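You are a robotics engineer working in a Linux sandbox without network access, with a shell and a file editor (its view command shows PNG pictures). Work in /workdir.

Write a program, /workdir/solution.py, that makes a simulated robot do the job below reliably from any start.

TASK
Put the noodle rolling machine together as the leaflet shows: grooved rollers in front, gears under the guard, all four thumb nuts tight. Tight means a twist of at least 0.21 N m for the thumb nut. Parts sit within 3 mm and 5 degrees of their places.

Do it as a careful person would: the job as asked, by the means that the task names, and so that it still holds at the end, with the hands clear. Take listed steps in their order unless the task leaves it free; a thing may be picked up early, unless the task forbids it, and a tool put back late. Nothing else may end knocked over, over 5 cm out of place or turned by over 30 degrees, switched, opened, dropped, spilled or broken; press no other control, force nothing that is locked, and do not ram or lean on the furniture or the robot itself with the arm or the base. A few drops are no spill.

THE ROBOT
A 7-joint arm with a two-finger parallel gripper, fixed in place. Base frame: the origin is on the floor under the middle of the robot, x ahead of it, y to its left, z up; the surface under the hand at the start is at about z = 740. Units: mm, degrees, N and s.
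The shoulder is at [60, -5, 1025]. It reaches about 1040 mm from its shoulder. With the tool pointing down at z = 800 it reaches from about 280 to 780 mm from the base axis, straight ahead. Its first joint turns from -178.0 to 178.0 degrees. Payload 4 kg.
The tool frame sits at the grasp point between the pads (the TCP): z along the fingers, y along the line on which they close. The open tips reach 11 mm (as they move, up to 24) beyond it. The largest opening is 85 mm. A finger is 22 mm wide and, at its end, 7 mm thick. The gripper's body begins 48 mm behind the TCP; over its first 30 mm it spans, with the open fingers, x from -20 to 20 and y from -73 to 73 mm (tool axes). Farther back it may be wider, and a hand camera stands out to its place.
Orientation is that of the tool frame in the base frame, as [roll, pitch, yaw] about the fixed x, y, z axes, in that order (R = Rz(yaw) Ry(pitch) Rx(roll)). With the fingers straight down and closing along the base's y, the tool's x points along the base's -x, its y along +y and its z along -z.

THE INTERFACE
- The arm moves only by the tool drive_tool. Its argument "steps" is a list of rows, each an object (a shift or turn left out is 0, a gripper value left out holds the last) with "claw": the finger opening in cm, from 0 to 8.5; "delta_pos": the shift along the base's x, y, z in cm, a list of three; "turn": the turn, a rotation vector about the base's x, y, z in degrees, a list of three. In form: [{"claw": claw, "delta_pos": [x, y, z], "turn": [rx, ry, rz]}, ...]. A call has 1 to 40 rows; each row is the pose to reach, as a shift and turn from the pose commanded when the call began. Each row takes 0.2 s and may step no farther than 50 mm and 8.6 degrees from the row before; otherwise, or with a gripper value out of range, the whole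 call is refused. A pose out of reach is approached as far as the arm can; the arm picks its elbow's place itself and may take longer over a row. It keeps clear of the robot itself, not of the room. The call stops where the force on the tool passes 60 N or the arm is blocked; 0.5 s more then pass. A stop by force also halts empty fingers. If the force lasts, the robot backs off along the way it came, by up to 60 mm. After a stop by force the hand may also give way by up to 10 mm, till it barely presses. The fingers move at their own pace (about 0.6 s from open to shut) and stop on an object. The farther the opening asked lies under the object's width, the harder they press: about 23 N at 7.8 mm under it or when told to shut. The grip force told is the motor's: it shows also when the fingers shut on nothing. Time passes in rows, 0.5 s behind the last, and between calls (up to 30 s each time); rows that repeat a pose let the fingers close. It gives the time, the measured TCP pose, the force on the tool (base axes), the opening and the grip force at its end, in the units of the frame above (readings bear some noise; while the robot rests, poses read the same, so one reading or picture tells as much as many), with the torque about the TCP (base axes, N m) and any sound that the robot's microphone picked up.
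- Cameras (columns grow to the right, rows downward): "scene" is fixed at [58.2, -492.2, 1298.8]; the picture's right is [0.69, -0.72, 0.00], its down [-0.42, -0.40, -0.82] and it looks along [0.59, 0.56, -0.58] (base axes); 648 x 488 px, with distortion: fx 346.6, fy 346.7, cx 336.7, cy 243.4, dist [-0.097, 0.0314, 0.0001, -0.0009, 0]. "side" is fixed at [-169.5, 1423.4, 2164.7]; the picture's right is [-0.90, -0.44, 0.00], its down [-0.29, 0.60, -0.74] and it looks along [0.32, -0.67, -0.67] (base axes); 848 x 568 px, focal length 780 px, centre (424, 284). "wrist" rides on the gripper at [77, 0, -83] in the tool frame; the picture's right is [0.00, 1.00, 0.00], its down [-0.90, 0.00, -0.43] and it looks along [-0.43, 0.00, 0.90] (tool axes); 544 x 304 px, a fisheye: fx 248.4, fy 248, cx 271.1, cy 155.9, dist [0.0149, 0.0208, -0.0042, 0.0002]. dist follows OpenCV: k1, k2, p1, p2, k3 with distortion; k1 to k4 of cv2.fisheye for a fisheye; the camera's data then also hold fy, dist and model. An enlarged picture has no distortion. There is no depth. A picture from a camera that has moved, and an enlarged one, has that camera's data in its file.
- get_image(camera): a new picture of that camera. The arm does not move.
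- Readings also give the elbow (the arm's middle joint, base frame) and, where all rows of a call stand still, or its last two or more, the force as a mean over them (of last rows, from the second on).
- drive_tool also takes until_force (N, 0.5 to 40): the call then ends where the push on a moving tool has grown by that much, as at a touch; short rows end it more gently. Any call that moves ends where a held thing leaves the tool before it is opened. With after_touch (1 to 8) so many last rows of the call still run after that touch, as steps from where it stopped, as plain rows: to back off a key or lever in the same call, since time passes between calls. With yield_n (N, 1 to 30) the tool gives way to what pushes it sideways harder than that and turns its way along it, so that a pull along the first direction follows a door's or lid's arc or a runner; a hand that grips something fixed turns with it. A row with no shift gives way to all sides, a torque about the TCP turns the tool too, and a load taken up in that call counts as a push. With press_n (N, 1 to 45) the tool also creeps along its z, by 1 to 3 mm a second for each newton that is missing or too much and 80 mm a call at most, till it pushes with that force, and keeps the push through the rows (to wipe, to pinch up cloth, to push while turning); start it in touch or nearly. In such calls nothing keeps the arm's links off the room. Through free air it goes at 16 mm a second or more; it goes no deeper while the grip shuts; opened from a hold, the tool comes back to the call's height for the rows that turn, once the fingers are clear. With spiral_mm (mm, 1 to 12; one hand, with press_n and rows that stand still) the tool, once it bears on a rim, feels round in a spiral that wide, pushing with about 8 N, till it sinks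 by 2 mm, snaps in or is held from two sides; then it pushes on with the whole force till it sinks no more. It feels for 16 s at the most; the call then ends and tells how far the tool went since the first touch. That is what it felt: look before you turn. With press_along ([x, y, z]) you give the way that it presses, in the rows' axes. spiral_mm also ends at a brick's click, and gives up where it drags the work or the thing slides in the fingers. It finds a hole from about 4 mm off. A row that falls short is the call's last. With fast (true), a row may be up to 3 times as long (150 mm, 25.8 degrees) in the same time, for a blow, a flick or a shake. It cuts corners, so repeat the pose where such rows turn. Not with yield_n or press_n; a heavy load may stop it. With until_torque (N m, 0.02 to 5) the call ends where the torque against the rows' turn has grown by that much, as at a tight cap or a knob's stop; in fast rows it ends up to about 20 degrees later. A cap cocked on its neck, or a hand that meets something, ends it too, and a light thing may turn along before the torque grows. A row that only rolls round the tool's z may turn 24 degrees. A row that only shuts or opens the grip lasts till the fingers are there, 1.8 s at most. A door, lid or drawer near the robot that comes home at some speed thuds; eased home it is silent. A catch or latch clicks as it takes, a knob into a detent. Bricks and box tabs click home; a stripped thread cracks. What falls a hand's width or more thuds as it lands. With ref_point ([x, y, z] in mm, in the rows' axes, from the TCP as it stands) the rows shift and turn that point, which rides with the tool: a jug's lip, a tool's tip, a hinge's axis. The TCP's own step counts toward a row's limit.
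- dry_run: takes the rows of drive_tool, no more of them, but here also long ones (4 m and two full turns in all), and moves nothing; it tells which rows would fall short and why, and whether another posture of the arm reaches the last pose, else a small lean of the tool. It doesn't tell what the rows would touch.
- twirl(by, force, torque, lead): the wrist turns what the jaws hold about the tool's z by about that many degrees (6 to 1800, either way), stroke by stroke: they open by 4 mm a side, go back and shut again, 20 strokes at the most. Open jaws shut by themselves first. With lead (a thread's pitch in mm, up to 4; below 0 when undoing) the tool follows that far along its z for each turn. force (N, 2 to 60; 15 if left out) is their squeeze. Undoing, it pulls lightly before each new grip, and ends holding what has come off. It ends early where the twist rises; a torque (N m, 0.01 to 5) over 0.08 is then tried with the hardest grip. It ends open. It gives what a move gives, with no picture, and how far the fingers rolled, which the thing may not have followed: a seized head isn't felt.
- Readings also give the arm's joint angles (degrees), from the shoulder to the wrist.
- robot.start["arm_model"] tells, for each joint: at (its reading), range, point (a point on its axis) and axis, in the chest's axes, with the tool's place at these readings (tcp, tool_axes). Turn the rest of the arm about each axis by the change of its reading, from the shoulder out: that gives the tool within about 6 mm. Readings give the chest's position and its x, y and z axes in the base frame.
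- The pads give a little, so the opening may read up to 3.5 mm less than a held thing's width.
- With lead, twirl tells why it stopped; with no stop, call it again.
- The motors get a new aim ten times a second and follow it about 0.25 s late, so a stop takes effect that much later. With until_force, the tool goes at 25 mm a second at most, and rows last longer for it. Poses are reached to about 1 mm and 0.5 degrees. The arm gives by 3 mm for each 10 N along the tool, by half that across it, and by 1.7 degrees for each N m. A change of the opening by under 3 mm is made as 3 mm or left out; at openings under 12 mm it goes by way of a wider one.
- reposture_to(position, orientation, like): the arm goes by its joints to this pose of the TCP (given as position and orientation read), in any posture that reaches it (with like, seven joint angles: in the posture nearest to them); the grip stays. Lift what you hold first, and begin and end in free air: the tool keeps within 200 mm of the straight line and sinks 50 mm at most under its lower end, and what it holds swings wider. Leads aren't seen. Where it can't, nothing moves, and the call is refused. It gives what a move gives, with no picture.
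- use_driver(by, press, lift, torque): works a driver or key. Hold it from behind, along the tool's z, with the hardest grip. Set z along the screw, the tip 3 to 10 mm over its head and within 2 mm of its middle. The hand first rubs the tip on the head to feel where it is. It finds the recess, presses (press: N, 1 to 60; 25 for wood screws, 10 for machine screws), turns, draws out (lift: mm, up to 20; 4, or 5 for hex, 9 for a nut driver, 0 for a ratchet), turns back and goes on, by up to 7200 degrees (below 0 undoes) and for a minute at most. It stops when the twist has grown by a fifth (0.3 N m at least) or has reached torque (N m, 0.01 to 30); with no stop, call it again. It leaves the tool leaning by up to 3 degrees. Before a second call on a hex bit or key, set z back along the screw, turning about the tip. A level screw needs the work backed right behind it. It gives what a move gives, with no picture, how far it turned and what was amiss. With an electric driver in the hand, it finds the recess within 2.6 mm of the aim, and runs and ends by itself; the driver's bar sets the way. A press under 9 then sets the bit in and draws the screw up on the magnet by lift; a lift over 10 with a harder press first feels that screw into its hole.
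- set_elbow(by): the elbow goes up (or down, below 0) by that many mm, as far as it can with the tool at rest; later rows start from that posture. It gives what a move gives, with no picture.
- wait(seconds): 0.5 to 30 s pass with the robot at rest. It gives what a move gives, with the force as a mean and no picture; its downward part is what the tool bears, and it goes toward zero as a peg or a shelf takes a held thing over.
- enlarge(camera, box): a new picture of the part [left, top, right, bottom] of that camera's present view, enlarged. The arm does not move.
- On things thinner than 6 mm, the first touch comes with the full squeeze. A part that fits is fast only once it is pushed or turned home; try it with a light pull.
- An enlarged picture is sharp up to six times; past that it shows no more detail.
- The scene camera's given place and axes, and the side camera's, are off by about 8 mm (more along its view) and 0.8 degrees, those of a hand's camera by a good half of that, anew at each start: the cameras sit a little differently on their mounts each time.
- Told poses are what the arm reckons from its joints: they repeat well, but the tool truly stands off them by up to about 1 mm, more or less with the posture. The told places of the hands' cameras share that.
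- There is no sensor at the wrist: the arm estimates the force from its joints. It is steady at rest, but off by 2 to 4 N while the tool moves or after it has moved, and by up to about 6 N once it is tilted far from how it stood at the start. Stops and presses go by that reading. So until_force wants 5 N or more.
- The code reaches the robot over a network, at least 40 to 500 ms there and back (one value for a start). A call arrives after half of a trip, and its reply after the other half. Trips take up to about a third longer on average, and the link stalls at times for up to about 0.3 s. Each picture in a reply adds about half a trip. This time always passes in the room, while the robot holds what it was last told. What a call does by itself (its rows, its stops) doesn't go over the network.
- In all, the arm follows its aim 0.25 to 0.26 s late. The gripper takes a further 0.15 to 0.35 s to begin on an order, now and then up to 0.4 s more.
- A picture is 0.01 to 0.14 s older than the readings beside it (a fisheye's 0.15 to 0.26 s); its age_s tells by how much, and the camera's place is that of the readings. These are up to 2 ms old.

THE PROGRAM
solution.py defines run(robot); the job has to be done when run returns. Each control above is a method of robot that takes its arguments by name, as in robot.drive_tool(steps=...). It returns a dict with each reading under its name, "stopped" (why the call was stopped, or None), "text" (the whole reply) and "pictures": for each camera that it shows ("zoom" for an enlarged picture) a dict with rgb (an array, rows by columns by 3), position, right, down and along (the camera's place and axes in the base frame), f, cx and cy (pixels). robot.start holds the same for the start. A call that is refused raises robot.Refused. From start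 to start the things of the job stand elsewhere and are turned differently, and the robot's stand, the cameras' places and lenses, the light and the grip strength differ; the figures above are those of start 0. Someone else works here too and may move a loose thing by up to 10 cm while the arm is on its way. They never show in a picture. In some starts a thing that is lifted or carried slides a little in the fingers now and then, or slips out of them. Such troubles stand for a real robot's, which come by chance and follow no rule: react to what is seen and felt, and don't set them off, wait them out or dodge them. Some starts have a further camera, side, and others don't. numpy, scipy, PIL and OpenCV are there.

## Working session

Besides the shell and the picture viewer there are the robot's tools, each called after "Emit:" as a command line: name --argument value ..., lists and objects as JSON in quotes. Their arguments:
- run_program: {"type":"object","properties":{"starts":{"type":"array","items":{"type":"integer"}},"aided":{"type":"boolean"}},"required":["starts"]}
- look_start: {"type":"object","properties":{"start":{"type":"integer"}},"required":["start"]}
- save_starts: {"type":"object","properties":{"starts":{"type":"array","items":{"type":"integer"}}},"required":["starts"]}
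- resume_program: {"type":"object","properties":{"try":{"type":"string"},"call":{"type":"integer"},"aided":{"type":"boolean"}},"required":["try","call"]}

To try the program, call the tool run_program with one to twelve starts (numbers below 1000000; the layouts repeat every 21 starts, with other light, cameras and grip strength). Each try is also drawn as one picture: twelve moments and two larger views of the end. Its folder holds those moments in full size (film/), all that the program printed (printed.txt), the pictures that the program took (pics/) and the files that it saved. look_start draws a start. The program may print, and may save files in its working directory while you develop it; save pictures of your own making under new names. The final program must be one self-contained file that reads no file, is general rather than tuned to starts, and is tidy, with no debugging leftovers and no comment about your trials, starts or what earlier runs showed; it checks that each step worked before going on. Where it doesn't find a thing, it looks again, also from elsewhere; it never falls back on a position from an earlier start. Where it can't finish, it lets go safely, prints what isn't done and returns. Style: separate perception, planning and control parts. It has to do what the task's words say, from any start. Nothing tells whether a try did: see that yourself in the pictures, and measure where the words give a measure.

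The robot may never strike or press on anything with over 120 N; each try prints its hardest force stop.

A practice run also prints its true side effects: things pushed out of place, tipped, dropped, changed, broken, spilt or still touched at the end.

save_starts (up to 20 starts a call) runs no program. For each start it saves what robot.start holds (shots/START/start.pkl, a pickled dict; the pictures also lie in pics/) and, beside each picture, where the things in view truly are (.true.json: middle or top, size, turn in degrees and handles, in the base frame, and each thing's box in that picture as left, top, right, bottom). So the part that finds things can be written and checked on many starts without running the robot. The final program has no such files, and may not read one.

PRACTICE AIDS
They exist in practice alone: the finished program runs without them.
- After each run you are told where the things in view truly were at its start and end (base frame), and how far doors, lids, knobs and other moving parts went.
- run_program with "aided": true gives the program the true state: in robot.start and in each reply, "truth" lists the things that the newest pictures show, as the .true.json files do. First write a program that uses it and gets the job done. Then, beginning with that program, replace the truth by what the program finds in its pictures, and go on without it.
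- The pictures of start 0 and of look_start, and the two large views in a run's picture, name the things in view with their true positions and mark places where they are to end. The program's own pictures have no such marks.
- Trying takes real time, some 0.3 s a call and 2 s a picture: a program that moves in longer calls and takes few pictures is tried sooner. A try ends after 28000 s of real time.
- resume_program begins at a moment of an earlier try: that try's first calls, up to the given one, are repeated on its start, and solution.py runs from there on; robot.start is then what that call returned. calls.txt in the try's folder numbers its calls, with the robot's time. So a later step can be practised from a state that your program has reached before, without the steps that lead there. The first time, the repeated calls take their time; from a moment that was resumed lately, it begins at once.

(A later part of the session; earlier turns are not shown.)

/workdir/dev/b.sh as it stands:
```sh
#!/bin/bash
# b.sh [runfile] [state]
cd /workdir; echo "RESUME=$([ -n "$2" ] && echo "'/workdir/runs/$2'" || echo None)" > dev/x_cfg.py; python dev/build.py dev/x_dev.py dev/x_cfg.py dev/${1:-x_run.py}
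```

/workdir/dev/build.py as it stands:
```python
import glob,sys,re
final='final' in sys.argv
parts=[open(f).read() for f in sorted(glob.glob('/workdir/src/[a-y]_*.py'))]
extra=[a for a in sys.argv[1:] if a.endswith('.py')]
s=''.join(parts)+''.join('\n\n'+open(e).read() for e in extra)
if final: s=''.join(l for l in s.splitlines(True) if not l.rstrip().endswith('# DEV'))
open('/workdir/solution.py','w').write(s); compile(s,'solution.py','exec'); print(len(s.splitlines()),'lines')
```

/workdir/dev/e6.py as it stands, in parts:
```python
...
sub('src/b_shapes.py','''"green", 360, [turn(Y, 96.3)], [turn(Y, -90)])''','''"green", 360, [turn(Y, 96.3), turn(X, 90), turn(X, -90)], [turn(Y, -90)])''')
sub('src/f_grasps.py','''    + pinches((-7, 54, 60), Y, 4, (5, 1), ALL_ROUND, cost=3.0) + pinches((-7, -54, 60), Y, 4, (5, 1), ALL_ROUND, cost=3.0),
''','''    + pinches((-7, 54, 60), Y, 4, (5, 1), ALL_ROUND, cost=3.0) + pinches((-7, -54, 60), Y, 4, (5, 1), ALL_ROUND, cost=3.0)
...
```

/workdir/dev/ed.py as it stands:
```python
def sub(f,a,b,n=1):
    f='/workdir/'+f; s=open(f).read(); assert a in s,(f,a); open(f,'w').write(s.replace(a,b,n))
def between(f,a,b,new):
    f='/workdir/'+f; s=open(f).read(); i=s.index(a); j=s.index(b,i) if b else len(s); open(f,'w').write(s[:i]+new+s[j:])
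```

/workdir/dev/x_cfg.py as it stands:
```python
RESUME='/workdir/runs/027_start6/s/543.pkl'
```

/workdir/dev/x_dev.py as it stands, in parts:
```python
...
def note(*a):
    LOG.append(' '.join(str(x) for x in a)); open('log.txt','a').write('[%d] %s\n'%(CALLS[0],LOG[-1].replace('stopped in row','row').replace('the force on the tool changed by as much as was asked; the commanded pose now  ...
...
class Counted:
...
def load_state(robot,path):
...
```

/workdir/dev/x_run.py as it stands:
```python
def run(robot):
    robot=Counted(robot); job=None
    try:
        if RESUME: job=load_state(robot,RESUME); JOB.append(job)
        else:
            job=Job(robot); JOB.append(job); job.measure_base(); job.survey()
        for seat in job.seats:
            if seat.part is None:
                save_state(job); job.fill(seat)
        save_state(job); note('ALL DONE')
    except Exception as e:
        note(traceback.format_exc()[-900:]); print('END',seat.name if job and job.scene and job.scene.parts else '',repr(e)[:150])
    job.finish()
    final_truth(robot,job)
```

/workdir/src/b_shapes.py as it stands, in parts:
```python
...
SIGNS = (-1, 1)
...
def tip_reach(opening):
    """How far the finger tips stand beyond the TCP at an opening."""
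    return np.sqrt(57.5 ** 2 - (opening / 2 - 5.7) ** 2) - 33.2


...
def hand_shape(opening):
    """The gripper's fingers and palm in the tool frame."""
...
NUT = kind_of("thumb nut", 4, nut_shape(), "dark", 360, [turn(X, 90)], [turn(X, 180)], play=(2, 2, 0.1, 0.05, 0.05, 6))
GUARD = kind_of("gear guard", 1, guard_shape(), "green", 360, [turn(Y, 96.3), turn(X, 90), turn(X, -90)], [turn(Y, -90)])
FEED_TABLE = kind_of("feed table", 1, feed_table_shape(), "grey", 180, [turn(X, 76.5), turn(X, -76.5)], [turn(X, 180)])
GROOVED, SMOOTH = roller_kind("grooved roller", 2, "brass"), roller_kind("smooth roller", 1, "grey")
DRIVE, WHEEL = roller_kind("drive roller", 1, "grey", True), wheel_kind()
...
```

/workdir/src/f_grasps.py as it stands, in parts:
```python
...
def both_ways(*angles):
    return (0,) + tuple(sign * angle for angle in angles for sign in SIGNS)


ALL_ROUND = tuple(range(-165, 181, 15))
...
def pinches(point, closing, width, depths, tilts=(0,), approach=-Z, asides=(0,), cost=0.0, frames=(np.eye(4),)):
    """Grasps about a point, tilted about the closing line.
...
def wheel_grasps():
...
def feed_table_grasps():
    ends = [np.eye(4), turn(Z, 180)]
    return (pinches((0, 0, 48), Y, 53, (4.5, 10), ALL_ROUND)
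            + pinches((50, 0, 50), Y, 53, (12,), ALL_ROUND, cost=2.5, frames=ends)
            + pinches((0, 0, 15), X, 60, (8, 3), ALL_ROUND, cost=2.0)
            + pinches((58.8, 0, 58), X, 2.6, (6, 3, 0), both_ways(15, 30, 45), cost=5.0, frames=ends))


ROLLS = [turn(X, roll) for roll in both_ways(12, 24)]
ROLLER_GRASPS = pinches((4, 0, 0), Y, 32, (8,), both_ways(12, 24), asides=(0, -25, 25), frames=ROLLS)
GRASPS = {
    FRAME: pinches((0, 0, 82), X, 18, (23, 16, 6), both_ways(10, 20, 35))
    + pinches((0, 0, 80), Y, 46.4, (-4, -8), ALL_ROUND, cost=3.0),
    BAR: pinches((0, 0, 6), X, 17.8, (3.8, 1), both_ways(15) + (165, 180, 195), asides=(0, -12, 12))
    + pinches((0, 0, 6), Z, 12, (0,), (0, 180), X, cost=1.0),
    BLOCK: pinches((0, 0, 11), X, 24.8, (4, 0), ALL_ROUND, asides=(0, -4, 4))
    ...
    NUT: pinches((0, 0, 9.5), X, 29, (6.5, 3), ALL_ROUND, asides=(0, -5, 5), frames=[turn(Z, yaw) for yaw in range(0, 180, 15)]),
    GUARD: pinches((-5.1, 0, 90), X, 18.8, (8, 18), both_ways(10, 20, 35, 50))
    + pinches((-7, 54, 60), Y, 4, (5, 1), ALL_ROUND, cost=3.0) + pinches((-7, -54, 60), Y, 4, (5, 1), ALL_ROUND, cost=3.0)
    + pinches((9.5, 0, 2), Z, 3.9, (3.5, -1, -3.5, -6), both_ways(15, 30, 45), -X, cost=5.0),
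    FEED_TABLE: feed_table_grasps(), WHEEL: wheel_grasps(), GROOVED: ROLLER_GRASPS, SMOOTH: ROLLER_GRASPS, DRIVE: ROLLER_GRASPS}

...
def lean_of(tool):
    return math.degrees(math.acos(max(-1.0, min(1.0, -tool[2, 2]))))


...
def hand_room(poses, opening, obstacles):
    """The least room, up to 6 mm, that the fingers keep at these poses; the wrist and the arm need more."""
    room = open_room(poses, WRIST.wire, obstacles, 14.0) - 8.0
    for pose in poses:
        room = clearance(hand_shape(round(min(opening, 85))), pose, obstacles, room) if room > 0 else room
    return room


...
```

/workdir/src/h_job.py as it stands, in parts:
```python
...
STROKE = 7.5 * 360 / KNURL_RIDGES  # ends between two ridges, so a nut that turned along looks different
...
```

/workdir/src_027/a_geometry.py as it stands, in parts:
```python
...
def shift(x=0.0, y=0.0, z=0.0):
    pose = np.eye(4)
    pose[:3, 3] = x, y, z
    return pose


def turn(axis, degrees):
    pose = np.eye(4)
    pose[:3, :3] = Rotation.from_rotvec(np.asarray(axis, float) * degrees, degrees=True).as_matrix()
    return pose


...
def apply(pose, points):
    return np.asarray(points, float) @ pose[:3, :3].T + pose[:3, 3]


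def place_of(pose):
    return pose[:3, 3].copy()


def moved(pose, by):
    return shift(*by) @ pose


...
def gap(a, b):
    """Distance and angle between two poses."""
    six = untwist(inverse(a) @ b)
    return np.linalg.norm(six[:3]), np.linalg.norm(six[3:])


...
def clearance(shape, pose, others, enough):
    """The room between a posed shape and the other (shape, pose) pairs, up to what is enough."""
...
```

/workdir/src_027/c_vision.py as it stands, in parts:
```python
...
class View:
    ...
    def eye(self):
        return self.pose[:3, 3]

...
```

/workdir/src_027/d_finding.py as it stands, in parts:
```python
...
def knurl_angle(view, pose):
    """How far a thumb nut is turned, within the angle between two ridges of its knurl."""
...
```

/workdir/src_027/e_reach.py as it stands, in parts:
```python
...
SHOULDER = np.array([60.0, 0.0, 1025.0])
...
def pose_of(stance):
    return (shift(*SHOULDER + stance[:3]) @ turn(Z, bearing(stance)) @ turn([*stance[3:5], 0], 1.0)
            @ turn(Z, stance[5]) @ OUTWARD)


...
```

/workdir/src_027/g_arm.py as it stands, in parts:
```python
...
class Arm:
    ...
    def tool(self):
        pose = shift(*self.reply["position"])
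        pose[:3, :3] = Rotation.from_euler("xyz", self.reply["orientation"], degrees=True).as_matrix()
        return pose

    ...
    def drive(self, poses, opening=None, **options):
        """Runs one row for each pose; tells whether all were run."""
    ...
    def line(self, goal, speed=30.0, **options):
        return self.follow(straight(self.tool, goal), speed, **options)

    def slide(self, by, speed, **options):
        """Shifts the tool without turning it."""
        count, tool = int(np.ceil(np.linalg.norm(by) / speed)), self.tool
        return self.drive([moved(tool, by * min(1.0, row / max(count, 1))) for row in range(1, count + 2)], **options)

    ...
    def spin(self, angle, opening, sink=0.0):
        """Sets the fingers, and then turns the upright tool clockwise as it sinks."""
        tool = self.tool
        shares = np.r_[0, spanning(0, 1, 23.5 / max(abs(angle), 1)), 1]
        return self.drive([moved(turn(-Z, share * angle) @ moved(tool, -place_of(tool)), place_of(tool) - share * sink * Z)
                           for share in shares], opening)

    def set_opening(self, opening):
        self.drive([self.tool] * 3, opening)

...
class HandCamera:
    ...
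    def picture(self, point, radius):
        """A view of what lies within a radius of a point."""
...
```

```bash
cd /workdir/runs; for r in 017 018 019 020 021; do echo "== $r"; cut -c1-260 ${r}_start1/log.txt | tail -32; done
```

```text
== 017
[307]   aimed [-0.15  0.31  0.42  0.04 -0.11  0.11]
[308]     push left -2.5 off [-0.18  0.72  2.49] F [-0.9  0.5 -0.5] None
[309]     push left -7.5 off [ 0.21 -0.46  7.5 ] F [-0.9  0.3  0.7] stopped in row 11: the force on the tool changed by as much as was asked; the commanded pose now lies on the row's line, as far along as the tool got
[309] z [-66.23  78.63 113.04] [3.7, 22.2, -12.8, 110.6, 8.8, 48.7, 75.5]
[310] [{'name': 'thumb nut', 'centre': [473.0, -357.0, 747.0], 'size': [29.0, 29.0, 15.0], 'yaw': -63.0, 'tilt': 0, 'foot_top_z': [740.0, 755.0]}]
[311] tw [-65.8  79.6 139.9] [179.1, -2.2, -83.1] 600.2 None 720.0 5 42.5 [43.6, 25.3, 41.1, 111.6, -18.2, 51.1, -76.6]
[313] [{'name': 'thumb nut', 'centre': [473.0, -357.0, 747.0], 'size': [29.0, 29.0, 15.0], 'yaw': -63.0, 'tilt': 0, 'foot_top_z': [740.0, 755.0]}]
[314] tw [-65.5   80.5  138.89] [178.3, -2.6, -83.3] 660.4 None 720.0 6 42.5 [43.9, 26.0, 41.4, 110.8, -18.1, 52.1, -77.1]
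[316] [{'name': 'thumb nut', 'centre': [473.0, -357.0, 747.0], 'size': [29.0, 29.0, 15.0], 'yaw': -63.0, 'tilt': 0, 'foot_top_z': [740.0, 755.0]}]
[317] tw [-65.7   79.8  138.59] [178.6, -2.6, -83.5] 722.0 None 720.0 6 42.5 [45.7, 26.5, 44.0, 111.2, -19.6, 52.1, -75.7]
[319] [{'name': 'thumb nut', 'centre': [473.0, -357.0, 747.0], 'size': [29.0, 29.0, 15.0], 'yaw': -63.0, 'tilt': 0, 'foot_top_z': [740.0, 755.0]}]
[320] tw [-65.7   80.3  138.69] [179.6, -2.7, -103.5] 734.3 the twist at the wrist rose to the torque asked for 11.0 2 42.7 [48.8, 27.7, 49.0, 111.4, -22.8, 53.0, -92.2]
[322] [{'name': 'thumb nut', 'centre': [473.0, -357.0, 747.0], 'size': [29.0, 29.0, 15.0], 'yaw': -63.0, 'tilt': 0, 'foot_top_z': [740.0, 755.0]}]
[322] time_s: 734.3
position: [434.7, 80.4, 892.7]
orientation: [179.6, -2.7, -103.5]
force: [-0.3, 0.5, -1.6]
mean force: [-0.19, 0.52, -1.63]
torque: [0.07, -0.12, 0.06]
gripper_width: 42.7
gripper_force: 0.1
joint angles: [48.8, 27.7, 49.0, 111.4, -22.8, 53.0, -92.2]
elbow: [197.1, 145.1, 1394.9]
chest position: [-0.1, -0.1, 1024.9]
chest axes: [[1.0, 0.0, 0.0], [0.0, 1.0, 0.0], [0.0, 0.0, 1.0]]
fingers rolled: 11.0
strokes: 2
stopped: the twist at the wrist rose to the torque asked for
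[325] turned (np.float64(0.10000000000004493), np.float64(0.4999999999999843)) stopped in row 2: the torque grew by the amount asked; the commanded pose is now the measured one [-0.04, -0.19, -0.01] 28.3 26.7
[329] torques 0.16 0.07 0.15 0.03 (np.float64(0.09999999999996101), np.float64(0.09999999999998105))
[332] turned (np.float64(0.360555127546398), np.float64(29.769274613877954)) None [-0.01, 0.08, 0.08] 28.3 27.2
[336] torques 0.02 0.1 -0.14 -0.24 (np.float64(0.4582575694956099), np.float64(30.468486031318037))
== 018
[338] open [-0.18  0.  ] [-0.39 -0.02 26.8 ]
[351] shut [-0.17  0.09] 28.1
[365] 1 3.0 [0.02 0.12] 28.1
[378] 2 7.3 [0.14 0.1 ] 28.3
[392] 3 11.5 [0.13 0.11] 28.3
[405] 4 15.0 [0.07 0.13] 28.3
[419] 5 19.2 [-0.13  0.11] 28.8
[432] 6 23.3 [-0.11  0.14] 28.8
[446] 7 27.3 [-0.07  0.11] 28.8
[459] 8 31.6 [-0.14  0.11] 28.3
[473] open 32.0 [0.02 0.01]
== 019
[334] 1 0.0 [-0.07, 0.23, 0.0] [-2.5, -0.7, -0.2] 28.1 [-0.19 -0.52 26.4 ]
[336] 2 0.3 [-0.14, 0.13, 0.2] [2.7, 1.9, -1.6] 28.1 [-0.29 -0.52 26.4 ]
[338] 3 0.4 [-0.04, 0.01, 0.21] [3.4, 4.7, -1.6] 28.1 [-0.39 -0.52 26.3 ]
[340] 4 0.8 [0.03, 0.03, 0.35] [6.0, 5.6, -1.3] 28.1 [-0.49 -0.52 26.3 ]
[342] 5 1.0 [0.04, -0.1, 0.24] [8.8, 7.3, -1.3] 28.1 [-0.49 -0.52 26.3 ]
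[344] 6 1.4 [0.0, 0.0, 0.27] [10.8, 8.7, -0.9] 28.1 [-0.59 -0.52 26.2 ]
[346] 7 1.7 [0.06, -0.19, 0.38] [11.4, 11.4, -0.9] 28.1 [-0.69 -0.62 26.2 ]
[348] 8 1.8 [0.05, -0.2, 0.26] [13.9, 13.0, -0.9] 28.1 [-0.69 -0.62 26.1 ]
[350] 9 2.3 [0.15, -0.31, 0.32] [16.6, 14.2, -0.9] 28.1 [-0.79 -0.62 26.1 ]
[352] 10 2.8 [0.01, -0.17, 0.32] [18.1, 18.2, -1.8] 28.3 [-0.89 -0.62 26.  ]
[354] 11 2.9 [0.08, -0.16, 0.24] [21.2, 19.7, -1.8] 28.3 [-0.79 -0.52 26.  ]
[356] 12 3.5 [0.15, -0.36, 0.26] [23.4, 20.9, -1.3] 28.3 [-0.99 -0.52 25.9 ]
[358] 13 3.8 [0.12, -0.27, 0.27] [26.2, 22.5, -1.3] 28.3 [-0.99 -0.62 25.9 ]
[360] 14 3.9 [0.16, -0.27, 0.22] [25.7, 24.9, -1.2] 28.3 [-0.99 -0.62 25.9 ]
[362] 15 4.6 [0.17, -0.19, 0.32] [26.1, 25.6, -1.4] 28.3 [-1.09 -0.72 25.8 ]
[364] 16 4.8 [0.19, -0.19, 0.29] [26.0, 26.2, -1.5] 28.3 [-1.19 -0.82 25.7 ]
[366] 17 5.1 [0.28, -0.24, 0.35] [24.8, 26.1, -1.3] 28.3 [-1.19 -0.82 25.7 ]
[368] 18 5.3 [0.3, -0.34, 0.28] [24.0, 28.2, -2.1] 28.3 [-1.19 -0.92 25.7 ]
[370] 19 5.8 [0.38, -0.14, 0.24] [25.0, 28.9, -1.8] 28.8 [-1.19 -0.92 25.6 ]
[372] 20 6.3 [0.26, -0.08, 0.29] [24.6, 30.0, -1.4] 28.8 [-1.29 -0.92 25.5 ]
[374] 21 6.6 [0.25, -0.2, 0.35] [24.0, 30.5, -1.5] 28.8 [-1.29 -1.02 25.5 ]
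[376] 22 6.8 [0.26, -0.12, 0.32] [24.2, 31.4, -1.5] 28.8 [-1.19 -1.12 25.6 ]
[378] open 6.8
== 020
[331] 1 7.6 [-0.09, -0.13, -0.16] [0.3, 0.6, -0.8] 28.3 [ 0.01  0.18 25.6 ]
[333] 2 15.7 [0.03, 0.0, -0.14] [0.5, -0.7, -2.1] 28.3 [ 0.11  0.18 25.5 ]
[335] 3 23.4 [-0.24, -0.05, 0.05] [1.5, 0.3, -5.5] 28.3 [ 0.01  0.08 25.4 ]
[337] 4 31.4 [-0.05, 0.14, 0.12] [-1.6, -1.5, -3.9] 28.8 [-0.59 -0.42 25.6 ]
[339] 5 39.8 [-0.09, 0.02, 0.07] [-0.7, 0.5, -4.4] 28.3 [ 0.61  0.48 25.7 ]
[341] 6 47.3 [-0.13, 0.16, 0.2] [-0.7, 0.3, -4.4] 28.1 [-0.39 -0.12 25.8 ]
[343] 7 55.5 [0.17, 0.05, -0.05] [-0.3, -1.2, -4.8] 28.8 [ 0.21  0.18 25.5 ]
[345] 8 63.6 [0.23, -0.07, 0.23] [0.0, -1.2, -3.9] 28.8 [ 0.51  0.08 25.5 ]
[347] 9 71.6 [-0.06, 0.27, 0.02] [-0.1, -0.5, -4.3] 28.3 [-0.29  0.08 25.5 ]
[349] 10 79.3 [-0.12, 0.09, 0.26] [-1.0, -0.5, -3.3] 28.1 [ 0.11 -0.02 25.8 ]
[351] 11 87.4 [-0.06, -0.13, 0.32] [0.4, -1.7, -2.0] 28.8 [ 0.01 -0.02 25.6 ]
[353] 12 95.7 [0.06, 0.07, 0.29] [-1.3, 0.5, -4.3] 28.8 [-0.59  0.18 25.6 ]
[355] 13 104.0 [0.09, 0.04, 0.12] [-1.1, 0.2, -4.4] 28.3 [-0.79  0.38 25.6 ]
[357] 14 111.3 [0.0, -0.11, 0.36] [-0.1, -1.0, -5.5] 28.1 [ 0.21 -0.42 25.8 ]
[359] 15 119.3 [-0.07, -0.16, 0.15] [-0.3, -2.1, -5.5] 28.8 [-0.29  0.28 25.6 ]
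[361] 16 127.3 [0.22, 0.17, 0.15] [-0.8, -0.4, -6.4] 28.8 [-0.39  0.68 25.7 ]
[363] 17 136.0 [-0.21, 0.11, 0.03] [0.7, -1.2, -5.9] 28.3 [ 0.21 -0.72 25.8 ]
[365] 18 143.3 [-0.07, 0.02, 0.28] [0.4, 1.4, -2.5] 28.3 [-0.29  0.78 25.6 ]
[367] 19 151.6 [-0.02, 0.0, 0.13] [-0.2, -0.2, -5.2] 28.8 [ 0.11 -0.22 25.7 ]
[369] 20 159.9 [-0.17, -0.1, 0.0] [1.4, -2.0, -5.1] 28.8 [ 0.01 -0.42 25.7 ]
[371] open 159.9
== 021
[338] None before [-0.03] end 0.3 [0.31 0.26 0.28] open [-0.06] turned 12.5 13.2 False
[346] None before [-0.06] end 0.14 [0.02 0.06 0.07] open [-0.08] turned 12.6 13.1 False
[354] None before [-0.08] end 0.0 [ 0.   -0.37 -0.31] open [-0.07] turned 13.3 13.1 False
[362] None before [-0.07] end 0.06 [-0.17 -0.08  0.07] open [-0.17] turned 12.5 13.3 False
[370] 0.25 before [-0.17] end -0.13 [-0.12  0.03  0.29] open [0.02] turned 0.5 0.2 True
[378] 0.25 before [0.02] end 0.19 [ 0.19  0.17 -0.14] open [0.02] turned 13.1 13.4 False
[386] 0.35 before [0.03] end 0.34 [ 0.28  0.23 -0.06] open [-0.14] turned 12.3 13.0 False
[394] 0.35 before [-0.14] end -0.19 [ 0.03 -0.1  -0.01] open [-0.07] turned 0.2 0.3 True
[402] 0.45 before [-0.07] end 0.02 [ 0.14 -0.11  0.01] open [-0.01] turned 0.6 0.3 True
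[410] 0.45 before [0.] end 0.16 [0.14 0.12 0.02] open [0.02] turned 12.8 13.2 False
[418] 0.6 before [0.02] end 0.27 [-0.01  0.19 -0.15] open [0.03] turned 12.9 13.4 False
```

```bash
cd /workdir/dev; awk '/rear right nut <-/{f=1} /feed table <-/{f=0} f' ../runs/027_start0/log.txt | cut -c1-130; ls ../runs/027_start0/s | sort -n | tr '\n' ' '; cat > t_g2.py <<'E'
from t_plan import *
pose=GUARD.rests[2][0]
for g in GRASPS[GUARD]:
    if g.width==3.9 and g.tool[2,1]>0:
        t=shift(500,0,740)@pose@g.tool
        print(g.cost,round(lean_of(t)),apply(g.tool,tip_reach(3.9)*Z),[round(clearance(hand_shape(o),g.tool,[(GUARD.shape,np.eye(4))],6),1) for o in (18,10)],round(hand_room([t,t@shift(z=-15)],18,[(GUARD.shape,shift(500,0,740)@pose)]),1))
E
python t_g2.py
```

```text
[470] rear right nut <- thumb nut [ 314.4  -212.65  747.46] seat w 29 43.0 lean 0 skew 0 t 1098.9
[474]   see thumb nut 0.90 [-0.18 -0.38  0.05 -0.    0.   -0.96]
[476]   at grasp [ 0.17 -0.19 -0.02  0.2  -0.2  -0.23] None
[477]   closed 28.5 23.0 [ 0.27 -0.09 -0.12  0.2  -0.2   0.17] [ 0.5 -1.3 -1.9]
[481]   hold 1.06 [ 0.12  0.11 -0.62 -0.3   0.65 -0.  ] width 28.5 F [ 0.  -1.7 -1.9]
[482]   machine [-0.27  0.35 -0.13  0.06 -0.03 -0.19]
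[486]   aimed [ 0.37  0.04 -0.05  0.07 -0.11  0.07]
[487]     push left 0.7 off [ 0.39  0.61 -0.66] F [-0.2 -3.4  4.2] None
[491]     stroke 0 [ 66.33 -79.15 134.45] w 28.8 F [-2.1 -5.7 -1.5] [0.35, 0.08, 0.19] None [41.5, 57.2, 80.2, 89.8, -57.2, 81.8, 
[493]     stroke 1 [ 66.23 -78.95 133.95] w 28.5 F [-1.3 -5.5  0.5] [0.22, 0.01, 0.08] None [41.4, 57.2, 80.1, 89.7, -57.1, 81.8, 
[495]     stroke 2 [ 66.13 -78.55 134.55] w 28.5 F [-2.6 -3.9 -1.8] [0.26, 0.05, 0.05] None [41.5, 57.2, 80.2, 89.8, -57.1, 81.8, 
[497]     stroke 3 [ 66.33 -78.95 133.65] w 28.8 F [-1.5 -4.9 -2.7] [0.05, -0.02, 0.19] None [41.5, 57.2, 80.1, 89.8, -57.1, 81.7,
[499]     stroke 4 [ 66.23 -78.75 134.55] w 28.5 F [-1.8 -4.  -1.2] [0.23, 0.36, 0.1] None [41.5, 57.4, 80.5, 89.7, -57.4, 82.2, -
[501]     stroke 5 [ 66.33 -78.65 134.55] w 28.8 F [-2.3 -4.  -0.7] [0.15, 0.13, 0.11] None [41.5, 57.3, 80.3, 89.7, -57.2, 81.8, 
[503]     stroke 6 [ 66.33 -78.55 134.15] w 27.9 F [ 0. -5. -2.] [0.19, 0.09, 0.1] None [41.5, 57.3, 80.2, 89.7, -57.2, 81.9, -51.
[505]     stroke 7 [ 66.23 -78.55 133.75] w 28.8 F [-0.4 -5.6 -2.1] [0.22, 0.15, 0.2] None [41.5, 57.4, 80.4, 89.7, -57.3, 82.1, -
[507]     stroke 8 [ 66.03 -79.35 134.05] w 28.5 F [-1.1 -6.9 -1.8] [0.09, 0.1, 0.05] None [41.7, 57.5, 80.6, 89.8, -57.3, 81.9, -
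[509]     stroke 9 [ 66.13 -79.05 134.15] w 28.8 F [-2.5 -5.6 -0.6] [0.26, 0.04, 0.05] None [41.6, 57.5, 80.6, 89.8, -57.5, 82.0, 
[511]     stroke 10 [ 66.23 -78.95 134.05] w 28.5 F [-1.4 -4.6 -0.2] [0.14, 0.1, 0.11] None [41.6, 57.4, 80.6, 89.9, -57.5, 82.0, 
[513]     knurl 1.4
[514]     stroke 11 [ 66.52 -76.95 135.95] w 28.8 F [-3.6 -3.2  0.8] [0.38, 0.16, 0.28] None [41.7, 57.4, 80.6, 89.4, -57.3, 82.4,
[516]     knurl -1.5
[517]     stroke 12 [ 66.82 -77.05 135.85] w 28.8 F [-3.8 -2.7  1.9] [0.24, 0.05, 0.42] None [41.6, 57.5, 80.8, 89.4, -57.5, 82.6,
[519]     knurl -0.5
[521]   inspect 0.90 [ 0.28  0.51  0.15  0.   -0.01  3.71]
42.pkl 60.pkl 81.pkl 103.pkl 120.pkl 141.pkl 183.pkl 202.pkl 224.pkl 242.pkl 274.pkl 291.pkl 313.pkl 369.pkl 418.pkl 470.pkl 521.pkl 559.pkl 593.pkl 649.pkl 5.0 0 [6. 0. 2.] [np.float64(1.7), np.float64(1.6)] 1.7
5.0 15 [6.12 0.91 2.  ] [np.float64(-1.1), np.float64(-1.1)] -1.1
5.0 15 [ 6.12 -0.91  2.  ] [np.float64(-1.1), np.float64(-1.1)] -1.1
5.0 30 [6.47 1.75 2.  ] [np.float64(-0.5), np.float64(-0.5)] -0.5
5.0 30 [ 6.47 -1.75  2.  ] [np.float64(-0.5), np.float64(-0.5)] -0.5
5.0 45 [7.03 2.47 2.  ] [np.float64(0.1), np.float64(0.0)] 0.1
5.0 45 [ 7.03 -2.47  2.  ] [np.float64(0.1), np.float64(0.0)] 0.1
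5.25 0 [10.5  0.   2. ] [np.float64(6.0), np.float64(3.0)] 6.0
5.25 15 [10.47 -0.26  2.  ] [np.float64(3.3), np.float64(3.0)] 3.3
5.25 15 [10.47  0.26  2.  ] [np.float64(3.3), np.float64(3.0)] 3.3
5.25 30 [10.37 -0.5   2.  ] [np.float64(0.5), np.float64(0.5)] 0.5
5.25 30 [10.37  0.5   2.  ] [np.float64(0.5), np.float64(0.5)] 0.5
5.25 45 [10.21 -0.71  2.  ] [np.float64(-1.9), np.float64(-1.9)] -1.9
5.25 45 [10.21  0.71  2.  ] [np.float64(-1.9), np.float64(-1.9)] -1.9
5.5 0 [13.  0.  2.] [np.float64(6.0), np.float64(3.0)] 6.0
5.5 15 [12.88 -0.91  2.  ] [np.float64(5.7), np.float64(3.0)] 5.7
5.5 15 [12.88  0.91  2.  ] [np.float64(5.7), np.float64(3.0)] 5.7
5.5 30 [12.53 -1.75  2.  ] [np.float64(2.7), np.float64(2.6)] 2.7
5.5 30 [12.53  1.75  2.  ] [np.float64(2.7), np.float64(2.6)] 2.7
5.5 45 [11.97 -2.47  2.  ] [np.float64(-0.1), np.float64(-0.2)] -0.1
5.5 45 [11.97  2.47  2.  ] [np.float64(-0.1), np.float64(-0.2)] -0.1
5.75 0 [15.5  0.   2. ] [np.float64(6.0), np.float64(3.0)] 6.0
5.75 15 [15.3  -1.55  2.  ] [np.float64(6.0), np.float64(3.0)] 6.0
5.75 15 [15.3   1.55  2.  ] [np.float64(6.0), np.float64(3.0)] 6.0
5.75 30 [14.7 -3.   2. ] [np.float64(4.9), np.float64(3.0)] 4.9
5.75 30 [14.7  3.   2. ] [np.float64(4.9), np.float64(3.0)] 4.9
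5.75 45 [13.74 -4.24  2.  ] [np.float64(1.6), np.float64(1.6)] 1.6
5.75 45 [13.74  4.24  2.  ] [np.float64(1.6), np.float64(1.6)] 1.6
```

```bash
cd /workdir/dev; python - <<'E'
from ed import *
sub('src/f_grasps.py','''    + pinches((9.5, 0, 2), Z, 3.9, (3.5, -1, -3.5, -6), both_ways(15, 30, 45), -X, cost=5.0),
''','')
between('src/f_grasps.py','    GUARD: pinches((-5.1','    FEED_TABLE: feed','')
sub('src/f_grasps.py','''    FEED_TABLE: feed_table_grasps(), WHEEL: wheel_grasps(), GROOVED''','''    GUARD: guard_grasps(), FEED_TABLE: feed_table_grasps(), WHEEL: wheel_grasps(),
    GROOVED''')
sub('src/f_grasps.py','''ROLLS = [turn''','''def guard_grasps():
    top = pinches((-5.1, 0, 90), X, 18.8, (8, 18), both_ways(10, 20, 35, 50))
    sides = [pinches((-7, s * 54, 60), Y, 4, (5, 1), ALL_ROUND, cost=3.0) for s in SIGNS]
    foot = [pinches((6 + 11 * abs(math.sin(math.radians(tilt))), 0, 2), Z, 3.9, (0,), (tilt,), -X, cost=5.0)
            for tilt in both_ways(15, 30, 45)]
    return sum(sides + foot, top)


ROLLS = [turn''')
E
cat > x_exp.py <<'E'
def twist_now(arm,n):
    v=[]
    for i in range(n): arm.reply=arm.robot.wait(seconds=0.5); v.append(arm.reply['torque'][2])
    return round(float(np.mean(v)),2)
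def yaw(arm):
    t=arm.reply.get('truth') or []
    return [k['yaw'] for k in (t['things'] if isinstance(t,dict) else t) if k['name']=='thumb nut']
def run(robot):
    robot=Counted(robot); job=load_state(robot,RESUME); arm=job.arm
    seat=next(s for s in job.seats if s.part is None); nut=shift(*place_of(job.scene.machine@seat.pose))
    start=arm.tool
    def knurl(): return round(knurl_angle(job.camera.picture(apply(nut, NUT.shape.middle), 22), nut),1)
    note('start',knurl(),twist_now(arm,15),yaw(arm))
    arm.spin(STROKE,0,0.6); arm.spin(-STROKE,40,-0.6); note('stroke 10',knurl(),twist_now(arm,15),yaw(arm))
    arm.set_opening(0); note('shut',twist_now(arm,12),yaw(arm))
    for k in range(40):
        arm.spin(4.0,0); note('step',k,round(gap(start,arm.tool)[1],1),twist_now(arm,6),yaw(arm),arm.opening,arm.force)
    arm.set_opening(40); note('open',twist_now(arm,15),yaw(arm))
    arm.spin(-160,40); arm.line(start,12.0); note('back',knurl(),twist_now(arm,15),yaw(arm))
    for k in range(4):
        arm.spin(STROKE,0,0.6); arm.spin(-STROKE,40,-0.6); arm.line(start,12.0); note('stroke',knurl(),twist_now(arm,3),yaw(arm))
    arm.set_opening(0); note('shut',twist_now(arm,12),yaw(arm))
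    for k in range(14):
        arm.spin(1.5,0); note('step',k,round(gap(start,arm.tool)[1],1),twist_now(arm,10),yaw(arm),arm.opening,arm.force)
    arm.set_opening(40); note('open',twist_now(arm,15),yaw(arm))
E
./b.sh x_exp.py 027_start0/s/470.pkl; sed -n 508,513p ../runs/027_start0/calls.txt
```

```text
2459 lines
508 1212.5 s drive_tool
509 1216.5 s drive_tool
510 1220.8 s drive_tool
511 1225.0 s drive_tool
512 1229.4 s drive_tool
513 1229.5 s enlarge
```

Emit:
resume_program --try "027_start0" --call 510 --aided true

```text
start 0: the program ran to its end; ended at 1896 s after 572 calls; force stops 0; side effects: none; picture: runs/029_start0/film.png
truly, at the start (base frame, mm): side frame middle [635.0, -28.0, 787.0], turned -11.0 degrees; clamp bar middle [347.0, 63.0, 746.0], turned -21.0 degrees; side frame middle [646.0, -184.0, 787.0], turned 87.0 degrees; clamp bar middle [461.0, -146.0, 746.0], turned 86.0 degrees; grooved roller middle [346.0, 389.0, 764.0], turned -107.0 degrees; grooved roller middle [405.0, 370.0, 764.0], turned -107.0 degrees; smooth roller middle [464.0, 352.0, 764.0], turned -107.0 degrees; drive roller middle [528.0, 348.0, 764.0], turned -107.0 degrees; bearing block middle [373.0, -408.0, 751.0], turned 129.0 degrees; bearing block middle [464.0, -305.0, 751.0], turned -123.0 degrees; bearing block middle [314.0, -76.0, 751.0], turned -69.0 degrees; bearing block middle [598.0, -304.0, 751.0], turned -157.0 degrees; gear guard middle [566.0, -238.0, 786.0], turned -90.0 degrees; feed table middle [747.0, 487.0, 771.0], turned -39.0 degrees; hand wheel middle [852.0, 386.0, 782.0], turned -55.0 degrees; thumb nut middle [314.0, -213.0, 747.0], turned -48.0 degrees
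truly, at the end (base frame, mm): side frame middle [500.0, 21.0, 801.0], turned -90.0 degrees; clamp bar middle [499.0, 21.0, 854.0], turned -89.0 degrees; side frame middle [500.0, 179.0, 801.0], turned 90.0 degrees; clamp bar middle [500.0, 179.0, 854.0], turned 90.0 degrees; grooved roller middle [470.0, 96.0, 788.0], turned -90.0 degrees; grooved roller middle [471.0, 97.0, 819.0], turned -90.0 degrees; smooth roller middle [530.0, 97.0, 788.0], turned -90.0 degrees; drive roller middle [530.0, 112.0, 819.0], turned -90.0 degrees; bearing block middle [531.0, 179.0, 836.0], turned 90.0 degrees; bearing block middle [471.0, 179.0, 836.0], turned -90.0 degrees; bearing block middle [529.0, 21.0, 836.0], turned -90.0 degrees; bearing block middle [470.0, 21.0, 836.0], turned -91.0 degrees; gear guard middle [566.0, -238.0, 786.0], turned -90.0 degrees; feed table middle [747.0, 487.0, 771.0], turned -39.0 degrees; hand wheel middle [852.0, 386.0, 782.0], turned -55.0 degrees; thumb nut middle [566.0, 21.0, 868.0], turned 46.0 degrees
```

```bash
cd /workdir/dev; cut -c1-90 ../runs/029_start0/log.txt; ./b.sh x_run.py 027_start6/s/543.pkl
```

```text
[486] start -12.6 0.11 [-60.0]
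[504] stroke 10 0.7 0.09 [106.0]
[517] shut 0.1 [106.0]
[524] step 0 4.2 0.12 [102.0] 28.8 [ 0.  -0.7 -1.3]
[531] step 1 7.9 0.03 [98.0] 28.8 [ 0.  -0.4 -1.3]
[538] step 2 12.0 0.1 [94.0] 28.8 [ 0.  -0.4 -1. ]
[545] step 3 16.0 0.09 [90.0] 28.8 [ 1.  -0.8 -0.6]
[552] step 4 20.1 0.1 [86.0] 28.8 [ 1.6 -1.3 -0.8]
[559] step 5 24.2 0.13 [82.0] 28.8 [ 0.4 -1.2 -1.1]
[566] step 6 28.0 0.06 [79.0] 28.5 [-0.4 -1.6 -1. ]
[573] step 7 31.9 0.12 [76.0] 28.5 [ 0.4 -2.1 -1.7]
[580] step 8 35.9 0.1 [73.0] 28.5 [-0.8 -2.2 -0.8]
[587] step 9 40.0 0.12 [72.0] 27.9 [-0.1 -2.6  0.7]
[594] step 10 43.9 0.1 [68.0] 27.9 [ 1.9 -2.7  0.3]
[601] step 11 47.7 0.26 [65.0] 27.9 [ 0.6 -2.1 -0.6]
[608] step 12 51.7 0.22 [61.0] 27.9 [ 0.4 -1.1 -1. ]
[615] step 13 55.4 0.22 [58.0] 27.9 [ 0.1 -1.2 -0.7]
[622] step 14 59.6 0.25 [55.0] 27.9 [-0.2 -1.   0. ]
[629] step 15 63.3 0.3 [53.0] 28.5 [ 0.2 -0.6 -0.3]
[636] step 16 67.5 0.23 [52.0] 28.5 [ 0.  -0.7 -0.3]
[643] step 17 71.5 0.2 [51.0] 28.8 [ 0.5 -0.8 -0.1]
[650] step 18 75.5 0.22 [51.0] 28.8 [ 0.7 -1.3 -0.2]
[657] step 19 79.6 0.16 [51.0] 28.8 [-0.9 -1.5 -1.8]
[664] step 20 83.9 0.12 [51.0] 28.8 [ 0.6 -0.6 -2.3]
[671] step 21 87.9 0.2 [51.0] 28.5 [ 0.8 -0.3 -2.2]
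[678] step 22 91.5 0.2 [51.0] 27.9 [ 1.5 -0.2 -1.8]
[685] step 23 95.4 0.2 [51.0] 28.5 [ 3.8 -2.5 -2.4]
[692] step 24 99.4 0.25 [50.0] 28.8 [ 1.2 -1.3 -1.5]
[699] step 25 103.6 0.11 [50.0] 28.8 [ 0.7 -1.6  1.5]
[706] step 26 107.7 0.16 [50.0] 28.8 [-0.8 -2.3 -1.9]
[713] step 27 111.6 0.17 [50.0] 28.8 [ 1.3 -2.9 -0.9]
[720] step 28 115.9 0.13 [50.0] 28.8 [ 0.2 -2.2 -0.7]
[727] step 29 119.9 -0.05 [51.0] 28.5 [ 0.5 -2.4 -1. ]
[734] step 30 123.7 0.18 [50.0] 27.9 [ 0.  -1.5  0.9]
[741] step 31 127.4 0.22 [50.0] 28.5 [ 0.8 -0.9  0. ]
[748] step 32 131.6 0.16 [50.0] 28.8 [ 3.4 -1.3 -0.9]
[755] step 33 135.5 0.2 [50.0] 28.8 [ 1.8 -0.6 -0.5]
[762] step 34 139.7 0.02 [50.0] 28.8 [ 1.5 -1.7  0.5]
[769] step 35 143.9 0.07 [50.0] 28.8 [1.2 0.7 0.2]
[776] step 36 147.9 0.01 [50.0] 28.5 [ 0.8 -2.5  0.7]
[783] step 37 151.8 0.17 [50.0] 27.9 [1.1 0.4 0.3]
[790] step 38 155.9 0.3 [50.0] 28.5 [ 1.4 -1.9 -0.9]
[797] step 39 159.3 0.28 [49.0] 28.5 [ 1.  -1.5 -0.5]
[813] open 0.14 [49.0]
[831] back -4.7 0.1 [49.0]
[838] stroke -4.8 0.02 [49.0]
[845] stroke -6.4 0.02 [48.0]
[852] stroke -6.0 0.05 [48.0]
[859] stroke -6.8 0.04 [47.0]
[872] shut -0.03 [48.0]
[883] step 0 1.3 -0.04 [48.0] 28.5 [ 0.7 -1.9  0.4]
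[894] step 1 2.8 -0.02 [49.0] 27.9 [ 0.2 -1.3  0.2]
[905] step 2 4.2 0.04 [49.0] 27.9 [ 0.3 -1.2  0. ]
[916] step 3 5.7 0.11 [48.0] 27.9 [ 1.2 -0.4 -0.2]
[927] step 4 7.0 0.21 [48.0] 27.9 [ 0.  -1.6  0.1]
[938] step 5 8.4 0.14 [48.0] 28.5 [ 0.7 -2.1 -0.4]
[949] step 6 10.2 0.26 [47.0] 28.5 [ 0.5 -1.8 -0.8]
[960] step 7 11.7 0.22 [47.0] 28.5 [-1.   0.4 -0.4]
[971] step 8 13.1 0.19 [47.0] 28.8 [-1.9 -0.8 -0.4]
[982] step 9 14.5 0.23 [47.0] 28.8 [-0.3 -2.6  0.2]
[993] step 10 16.0 0.15 [47.0] 28.8 [ 0.1 -1.   0.5]
[1004] step 11 17.4 0.27 [47.0] 28.8 [-3.6 -0.9  1. ]
[1015] step 12 19.0 0.2 [47.0] 28.8 [-1.3 -3.   0.4]
[1026] step 13 20.8 0.05 [46.0] 28.8 [-1.6 -3.2  3.2]
[1042] open 0.04 [46.0]
2448 lines
```

Emit:
resume_program --try "027_start6" --call 556 --aided true

```text
start 6: the program ran to its end; ended at 1572 s after 142 calls; force stops 0; side effects: none; picture: runs/030_start6/film.png
truly, at the start (base frame, mm): side frame middle [446.0, -495.0, 787.0], turned 102.0 degrees; clamp bar middle [188.0, -317.0, 746.0], turned -46.0 degrees; side frame middle [297.0, -513.0, 787.0], turned -128.0 degrees; clamp bar middle [235.0, -406.0, 746.0], turned -56.0 degrees; grooved roller middle [569.0, 19.0, 764.0], turned -137.0 degrees; grooved roller middle [611.0, -27.0, 764.0], turned -137.0 degrees; smooth roller middle [653.0, -73.0, 764.0], turned -137.0 degrees; drive roller middle [706.0, -108.0, 764.0], turned -137.0 degrees; bearing block middle [18.0, -518.0, 751.0], turned -15.0 degrees; bearing block middle [145.0, -571.0, 751.0], turned 70.0 degrees; bearing block middle [328.0, -238.0, 751.0], turned -105.0 degrees; bearing block middle [218.0, -593.0, 751.0], turned 3.0 degrees; gear guard middle [402.0, -691.0, 786.0], turned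 121.0 degrees; feed table middle [897.0, -236.0, 771.0], turned 38.0 degrees; hand wheel middle [766.0, -219.0, 786.0], turned -135.0 degrees; thumb nut middle [129.0, -431.0, 747.0], turned -116.0 degrees
truly, at the end (base frame, mm): side frame middle [439.0, -338.0, 801.0], turned 45.0 degrees; clamp bar middle [440.0, -339.0, 854.0], turned -135.0 degrees; side frame middle [551.0, -227.0, 801.0], turned -135.0 degrees; clamp bar middle [552.0, -227.0, 854.0], turned -135.0 degrees; grooved roller middle [471.0, -264.0, 788.0], turned -135.0 degrees; grooved roller middle [471.0, -265.0, 819.0], turned -135.0 degrees; smooth roller middle [513.0, -307.0, 788.0], turned -135.0 degrees; drive roller middle [525.0, -296.0, 819.0], turned -135.0 degrees; bearing block middle [418.0, -317.0, 836.0], turned 45.0 degrees; bearing block middle [572.0, -249.0, 836.0], turned 45.0 degrees; bearing block middle [461.0, -360.0, 836.0], turned 45.0 degrees; bearing block middle [530.0, -205.0, 836.0], turned 44.0 degrees; gear guard middle [417.0, -360.0, 800.0], turned -135.0 degrees; feed table middle [550.0, -337.0, 785.0], turned -135.0 degrees; hand wheel middle [603.0, -218.0, 819.0], turned -135.0 degrees; thumb nut middle [486.0, -385.0, 868.0], turned -73.0 degrees
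Trying again: the gear guard isn't where it was.
Trying again: the grasp on the gear guard failed.
Trying again: the grasp on the gear guard failed.
```

```bash
cd /workdir/dev; cut -c1-150 ../runs/030_start6/log.txt | sed -n 6,70p; grep guard ../runs/030_start6/track.txt; cat > x_exp.py <<'E'
def twist_now(arm,n):
    v=[]
    for i in range(n): arm.reply=arm.robot.wait(seconds=0.5); v.append(arm.reply['torque'][2])
    return round(float(np.mean(v)),2)
def yaw(arm):
    t=arm.reply.get('truth') or []
    return [k['yaw'] for k in (t['things'] if isinstance(t,dict) else t) if k['name']=='thumb nut']
def run(robot):
    robot=Counted(robot); job=load_state(robot,RESUME); arm=job.arm
    seat=next(s for s in job.seats if s.part is None); nut=shift(*place_of(job.scene.machine@seat.pose))
    start = pose_of(np.r_[place_of(nut) + (4.5 + tip_reach(29)) * Z - SHOULDER, 0, 0, STROKE / 2])
    def knurl(): return round(knurl_angle(job.camera.picture(apply(nut, NUT.shape.middle), 22), nut),1)
    arm.line(start,12.0)
    note('start',knurl(),twist_now(arm,15),yaw(arm))
    rows=[]
    arm.set_opening(0)
    for k in range(24):
        arm.spin(7.0,0); r=[arm.reply['torque'][2]]
        for i in range(3): arm.reply=arm.robot.wait(seconds=0.5); r.append(arm.reply['torque'][2])
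        rows.append(r)
    note('decay',np.mean(rows,0),np.array(rows).mean(1),yaw(arm))
    arm.set_opening(40); note('open',twist_now(arm,15),yaw(arm)); arm.spin(-168,40); arm.line(start,12.0); note('back',knurl(),yaw(arm))
    for press in (20,30,40):
        arm.line(moved(start,14*Z),12.0); arm.set_opening(14); arm.slide(-6*Z,1.5,until_force=6)
        t=arm.tool; arm.drive([t]*8,press_n=press); note('pressed',arm.force,place_of(arm.tool)-place_of(start),arm.opening)
        t=arm.tool; arm.drive([t@turn(Z,a) for a in np.arange(1,11)*6.0],press_n=press)
        note(' turned',gap(t,arm.tool),arm.force,arm.reply['torque'],arm.reply['stopped'],twist_now(arm,6),yaw(arm),arm.opening)
        arm.slide(20*Z,5.0); arm.set_opening(40); arm.line(moved(start,14*Z),12.0); arm.line(start,12.0); note('top',press,knurl(),twist_now(arm,6),yaw(arm))
E
./b.sh x_exp.py 027_start0/s/470.pkl
```

```text
[552] gear guard <- gear guard [ 446.33 -674.64  753.87] bench w 3.9 47.3 lean 45 skew -42 t 1339.7
[556]   see gear guard 0.75 [-0.02 -0.23 -1.33 -0.22 -0.02 -0.01]
[558]   at grasp [ 0.13  0.58 -0.47  0.15  0.3   0.39] None
[559]   closed 0.0 27.7 [ 0.48  0.47 -0.69  0.05  0.2   0.39] [-0.6 -3.   0.9]
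[561] SETBACK the grasp on the gear guard failed
[567]   found gear guard [ 446.27 -674.59  753.76] 2 False m97
[567]   review [ 447.08 -675.74  753.83] missing []
[567] gear guard <- gear guard [ 446.27 -674.59  753.76] bench w 3.9 38.9 lean 30 skew 30 t 1367.3
[571]   see gear guard 0.72 [-0.01 -0.02  0.16  0.    0.06  0.02]
[573]   at grasp [-0.09 -0.46 -0.66 -0.17  0.02 -0.08] None
[574]   closed 0.0 25.5 [ 4.16 -2.86 -7.09  0.13  0.32  0.09] [2.7 0.8 9.7]
[576] SETBACK the grasp on the gear guard failed
[582]   found gear guard [ 453.32 -671.8   753.73] 2 False m98
[582]   review [ 446.38 -674.71  753.8 ] missing []
[582] gear guard <- gear guard [ 453.32 -671.8   753.73] bench w 3.9 17.9 lean 30 skew 0 t 1395.3
[586]   see gear guard 1.00 [ 0.11 -0.29 -0.22 -0.03  0.   -0.02]
[588]   at grasp [-0.09  0.    1.06 -0.05  0.28  0.03] None
[589]   closed 4.1 32.3 [-0.   -0.07  0.76 -0.05  0.28  0.03] [2.5 0.5 3.3]
[592]   hold 1.04 [ 0.08 -0.4   0.77 -0.57 -0.5  -0.01] width 4.1 F [3.6 0.  2.8]
[594]     push left -0.2 off [-0.01  0.81  0.32] F [ 3.8 -0.6  6.2] None
[597]   see gear guard 0.98 [-0.38  0.17 -0.76 -0.02 -0.15 -0.01]
[597] gear guard <- gear guard [  41.76 -527.53  795.5 ] bench w 18.8 32.8 lean 40 skew 0 t 1431.5
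[601]   see gear guard 0.95 [ 0.51  0.29 -0.7  -0.03  0.23  0.12]
[603]   at grasp [-0.19 -0.33 -0.64 -0.03  0.05  0.08] None
[604]   closed 19.2 35.9 [-0.29 -0.14 -0.71 -0.13  0.05  0.08] [-0.8 -3.5  1. ]
[608]   hold 0.98 [-0.47  0.05  0.08  0.25  0.12 -0.07] width 18.7 F [0.4 1.3 1.4]
[610]     push left 0.0 off [-0.34 -0.32  0.34] F [1.6 0.7 2.5] row 10: force
[613]   see gear guard 0.98 [ 0.14  0.16  0.07  0.01  0.15 -0.01]
[613] gear guard <- gear guard [  41.21 -526.45  785.75] seat w 18.8 32.8 lean 0 skew 0 t 1461.6
[617]   see gear guard 0.91 [ 0.1  -0.99 -0.1  -0.01 -0.07 -0.06]
[619]   at grasp [ 0.49 -0.12  0.24 -0.18 -0.    0.33] None
[620]   closed 18.7 35.8 [ 0.49 -0.22 -0.06 -0.18 -0.    0.33] [-0.5 -1.5  1.5]
[624]   hold 0.97 [ 0.43  0.03 -0.1   0.29 -0.08 -0.01] width 18.7 F [ 0.4 -1.5  0.1]
[625]   machine [-0.54  0.58 -1.   -0.06 -0.04  0.09]
[630]   aimed [ 0.09 -0.8  -0.37 -0.07 -0.2   0.08]
[638]     push left 0.2 off [-0.24 -0.49 -0.2 ] F [-0.1 -2.3 -1.1] None
[645]     push left -1.0 off [ 0.04 -1.4   1.1 ] F [ 0.7 -0.3  0.5] row 4: force
[647]   eased [-15.27   0.09  89.34] [-2.1 -3.1 -0.2] None
[650]   inspect 0.98 [-0.98 -0.92 -0.1  -0.   -0.01 -0.04]
[650] hand wheel <- hand wheel [ 766.73 -219.75  784.7 ] seat w 16 30.0 lean 28 skew 0 t 1521.0
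[653]   see hand wheel 0.87 [ 0.25 -0.54 -0.26 -0.29 -0.31 -0.31]
[655]   at grasp [ 0.07  0.34  0.13  0.4  -0.06 -0.02] None
[656]   closed 16.1 35.9 [ 0.65  0.55 -0.8   0.4  -0.06 -0.02] [ 1.2 -2.7  1.7]
[660]   hold 0.93 [ 3.03 -0.1  -0.85 -0.05 -3.52  0.25] width 16.1 F [ 0.2 -1.6 -1.4]
[661]   machine [ 0.14  0.78  0.16 -0.   -0.   -0.13]
[666]   aimed [-0.3  -0.22 -0.19  0.13  0.26 -0.02]
[667]     push left -0.3 off [-0.37  0.33 -0.08] F [ 1.  -1.6 -1.1] None
[675]   home 16.1 -6.646534057917039 [-0.07 -0.15 -0.37 -0.12  0.   -0.06] [ 0.2 -0.7  1.3]
[676]     push left 0.2 off [-0.13 -0.22 -0.18] F [-0.2  0.  -0.3] None
[677]     push left -0.3 off [-0.2   0.28 -0.18] F [ 1.4  0.8 -0.4] None
[680]   inspect 0.76 [ 1.    0.22 -0.01  0.    0.02 -0.09]
[680] ALL DONE
[685] TRUTH n=16 bias [-0.6  0.5  0.4] []
638 gear guard [-1.  -2.6  3.4] -135.0
639 gear guard [-0.3 -4.7  2.4] -135.0
640 gear guard [-1.  -5.4  2.4] -135.0
641 gear guard [-0.3 -4.7  3.4] -135.0
642 gear guard [-0.3 -4.7  2.4] -135.0
644 gear guard [-1.  -4.   2.4] -135.0
645 gear guard [-1.  -4.   1.4] -135.0
646 gear guard [-1.  -2.6  1.4] -135.0
647 gear guard [-1.   0.2  0.4] -135.0
648 gear guard [-1.   1.7  0.4] -135.0
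2462 lines
```

Emit:
resume_program --try "027_start0" --call 518 --aided true

```text
start 0: the program ran to its end; ended at 1497 s after 199 calls; force stops 0; side effects: none; picture: runs/031_start0/film.png
truly, at the start (base frame, mm): side frame middle [635.0, -28.0, 787.0], turned -11.0 degrees; clamp bar middle [347.0, 63.0, 746.0], turned -21.0 degrees; side frame middle [646.0, -184.0, 787.0], turned 87.0 degrees; clamp bar middle [461.0, -146.0, 746.0], turned 86.0 degrees; grooved roller middle [346.0, 389.0, 764.0], turned -107.0 degrees; grooved roller middle [405.0, 370.0, 764.0], turned -107.0 degrees; smooth roller middle [464.0, 352.0, 764.0], turned -107.0 degrees; drive roller middle [528.0, 348.0, 764.0], turned -107.0 degrees; bearing block middle [373.0, -408.0, 751.0], turned 129.0 degrees; bearing block middle [464.0, -305.0, 751.0], turned -123.0 degrees; bearing block middle [314.0, -76.0, 751.0], turned -69.0 degrees; bearing block middle [598.0, -304.0, 751.0], turned -157.0 degrees; gear guard middle [566.0, -238.0, 786.0], turned -90.0 degrees; feed table middle [747.0, 487.0, 771.0], turned -39.0 degrees; hand wheel middle [852.0, 386.0, 782.0], turned -55.0 degrees; thumb nut middle [314.0, -213.0, 747.0], turned -48.0 degrees
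truly, at the end (base frame, mm): side frame middle [500.0, 21.0, 801.0], turned -90.0 degrees; clamp bar middle [499.0, 21.0, 854.0], turned -89.0 degrees; side frame middle [500.0, 179.0, 801.0], turned 90.0 degrees; clamp bar middle [500.0, 179.0, 854.0], turned 90.0 degrees; grooved roller middle [470.0, 96.0, 788.0], turned -90.0 degrees; grooved roller middle [471.0, 97.0, 819.0], turned -90.0 degrees; smooth roller middle [530.0, 97.0, 788.0], turned -90.0 degrees; drive roller middle [530.0, 112.0, 819.0], turned -90.0 degrees; bearing block middle [531.0, 179.0, 836.0], turned 90.0 degrees; bearing block middle [471.0, 179.0, 836.0], turned -90.0 degrees; bearing block middle [529.0, 21.0, 836.0], turned -90.0 degrees; bearing block middle [470.0, 21.0, 836.0], turned -91.0 degrees; gear guard middle [566.0, -238.0, 786.0], turned -90.0 degrees; feed table middle [747.0, 487.0, 771.0], turned -39.0 degrees; hand wheel middle [852.0, 386.0, 782.0], turned -55.0 degrees; thumb nut middle [566.0, 21.0, 868.0], turned 45.0 degrees
```

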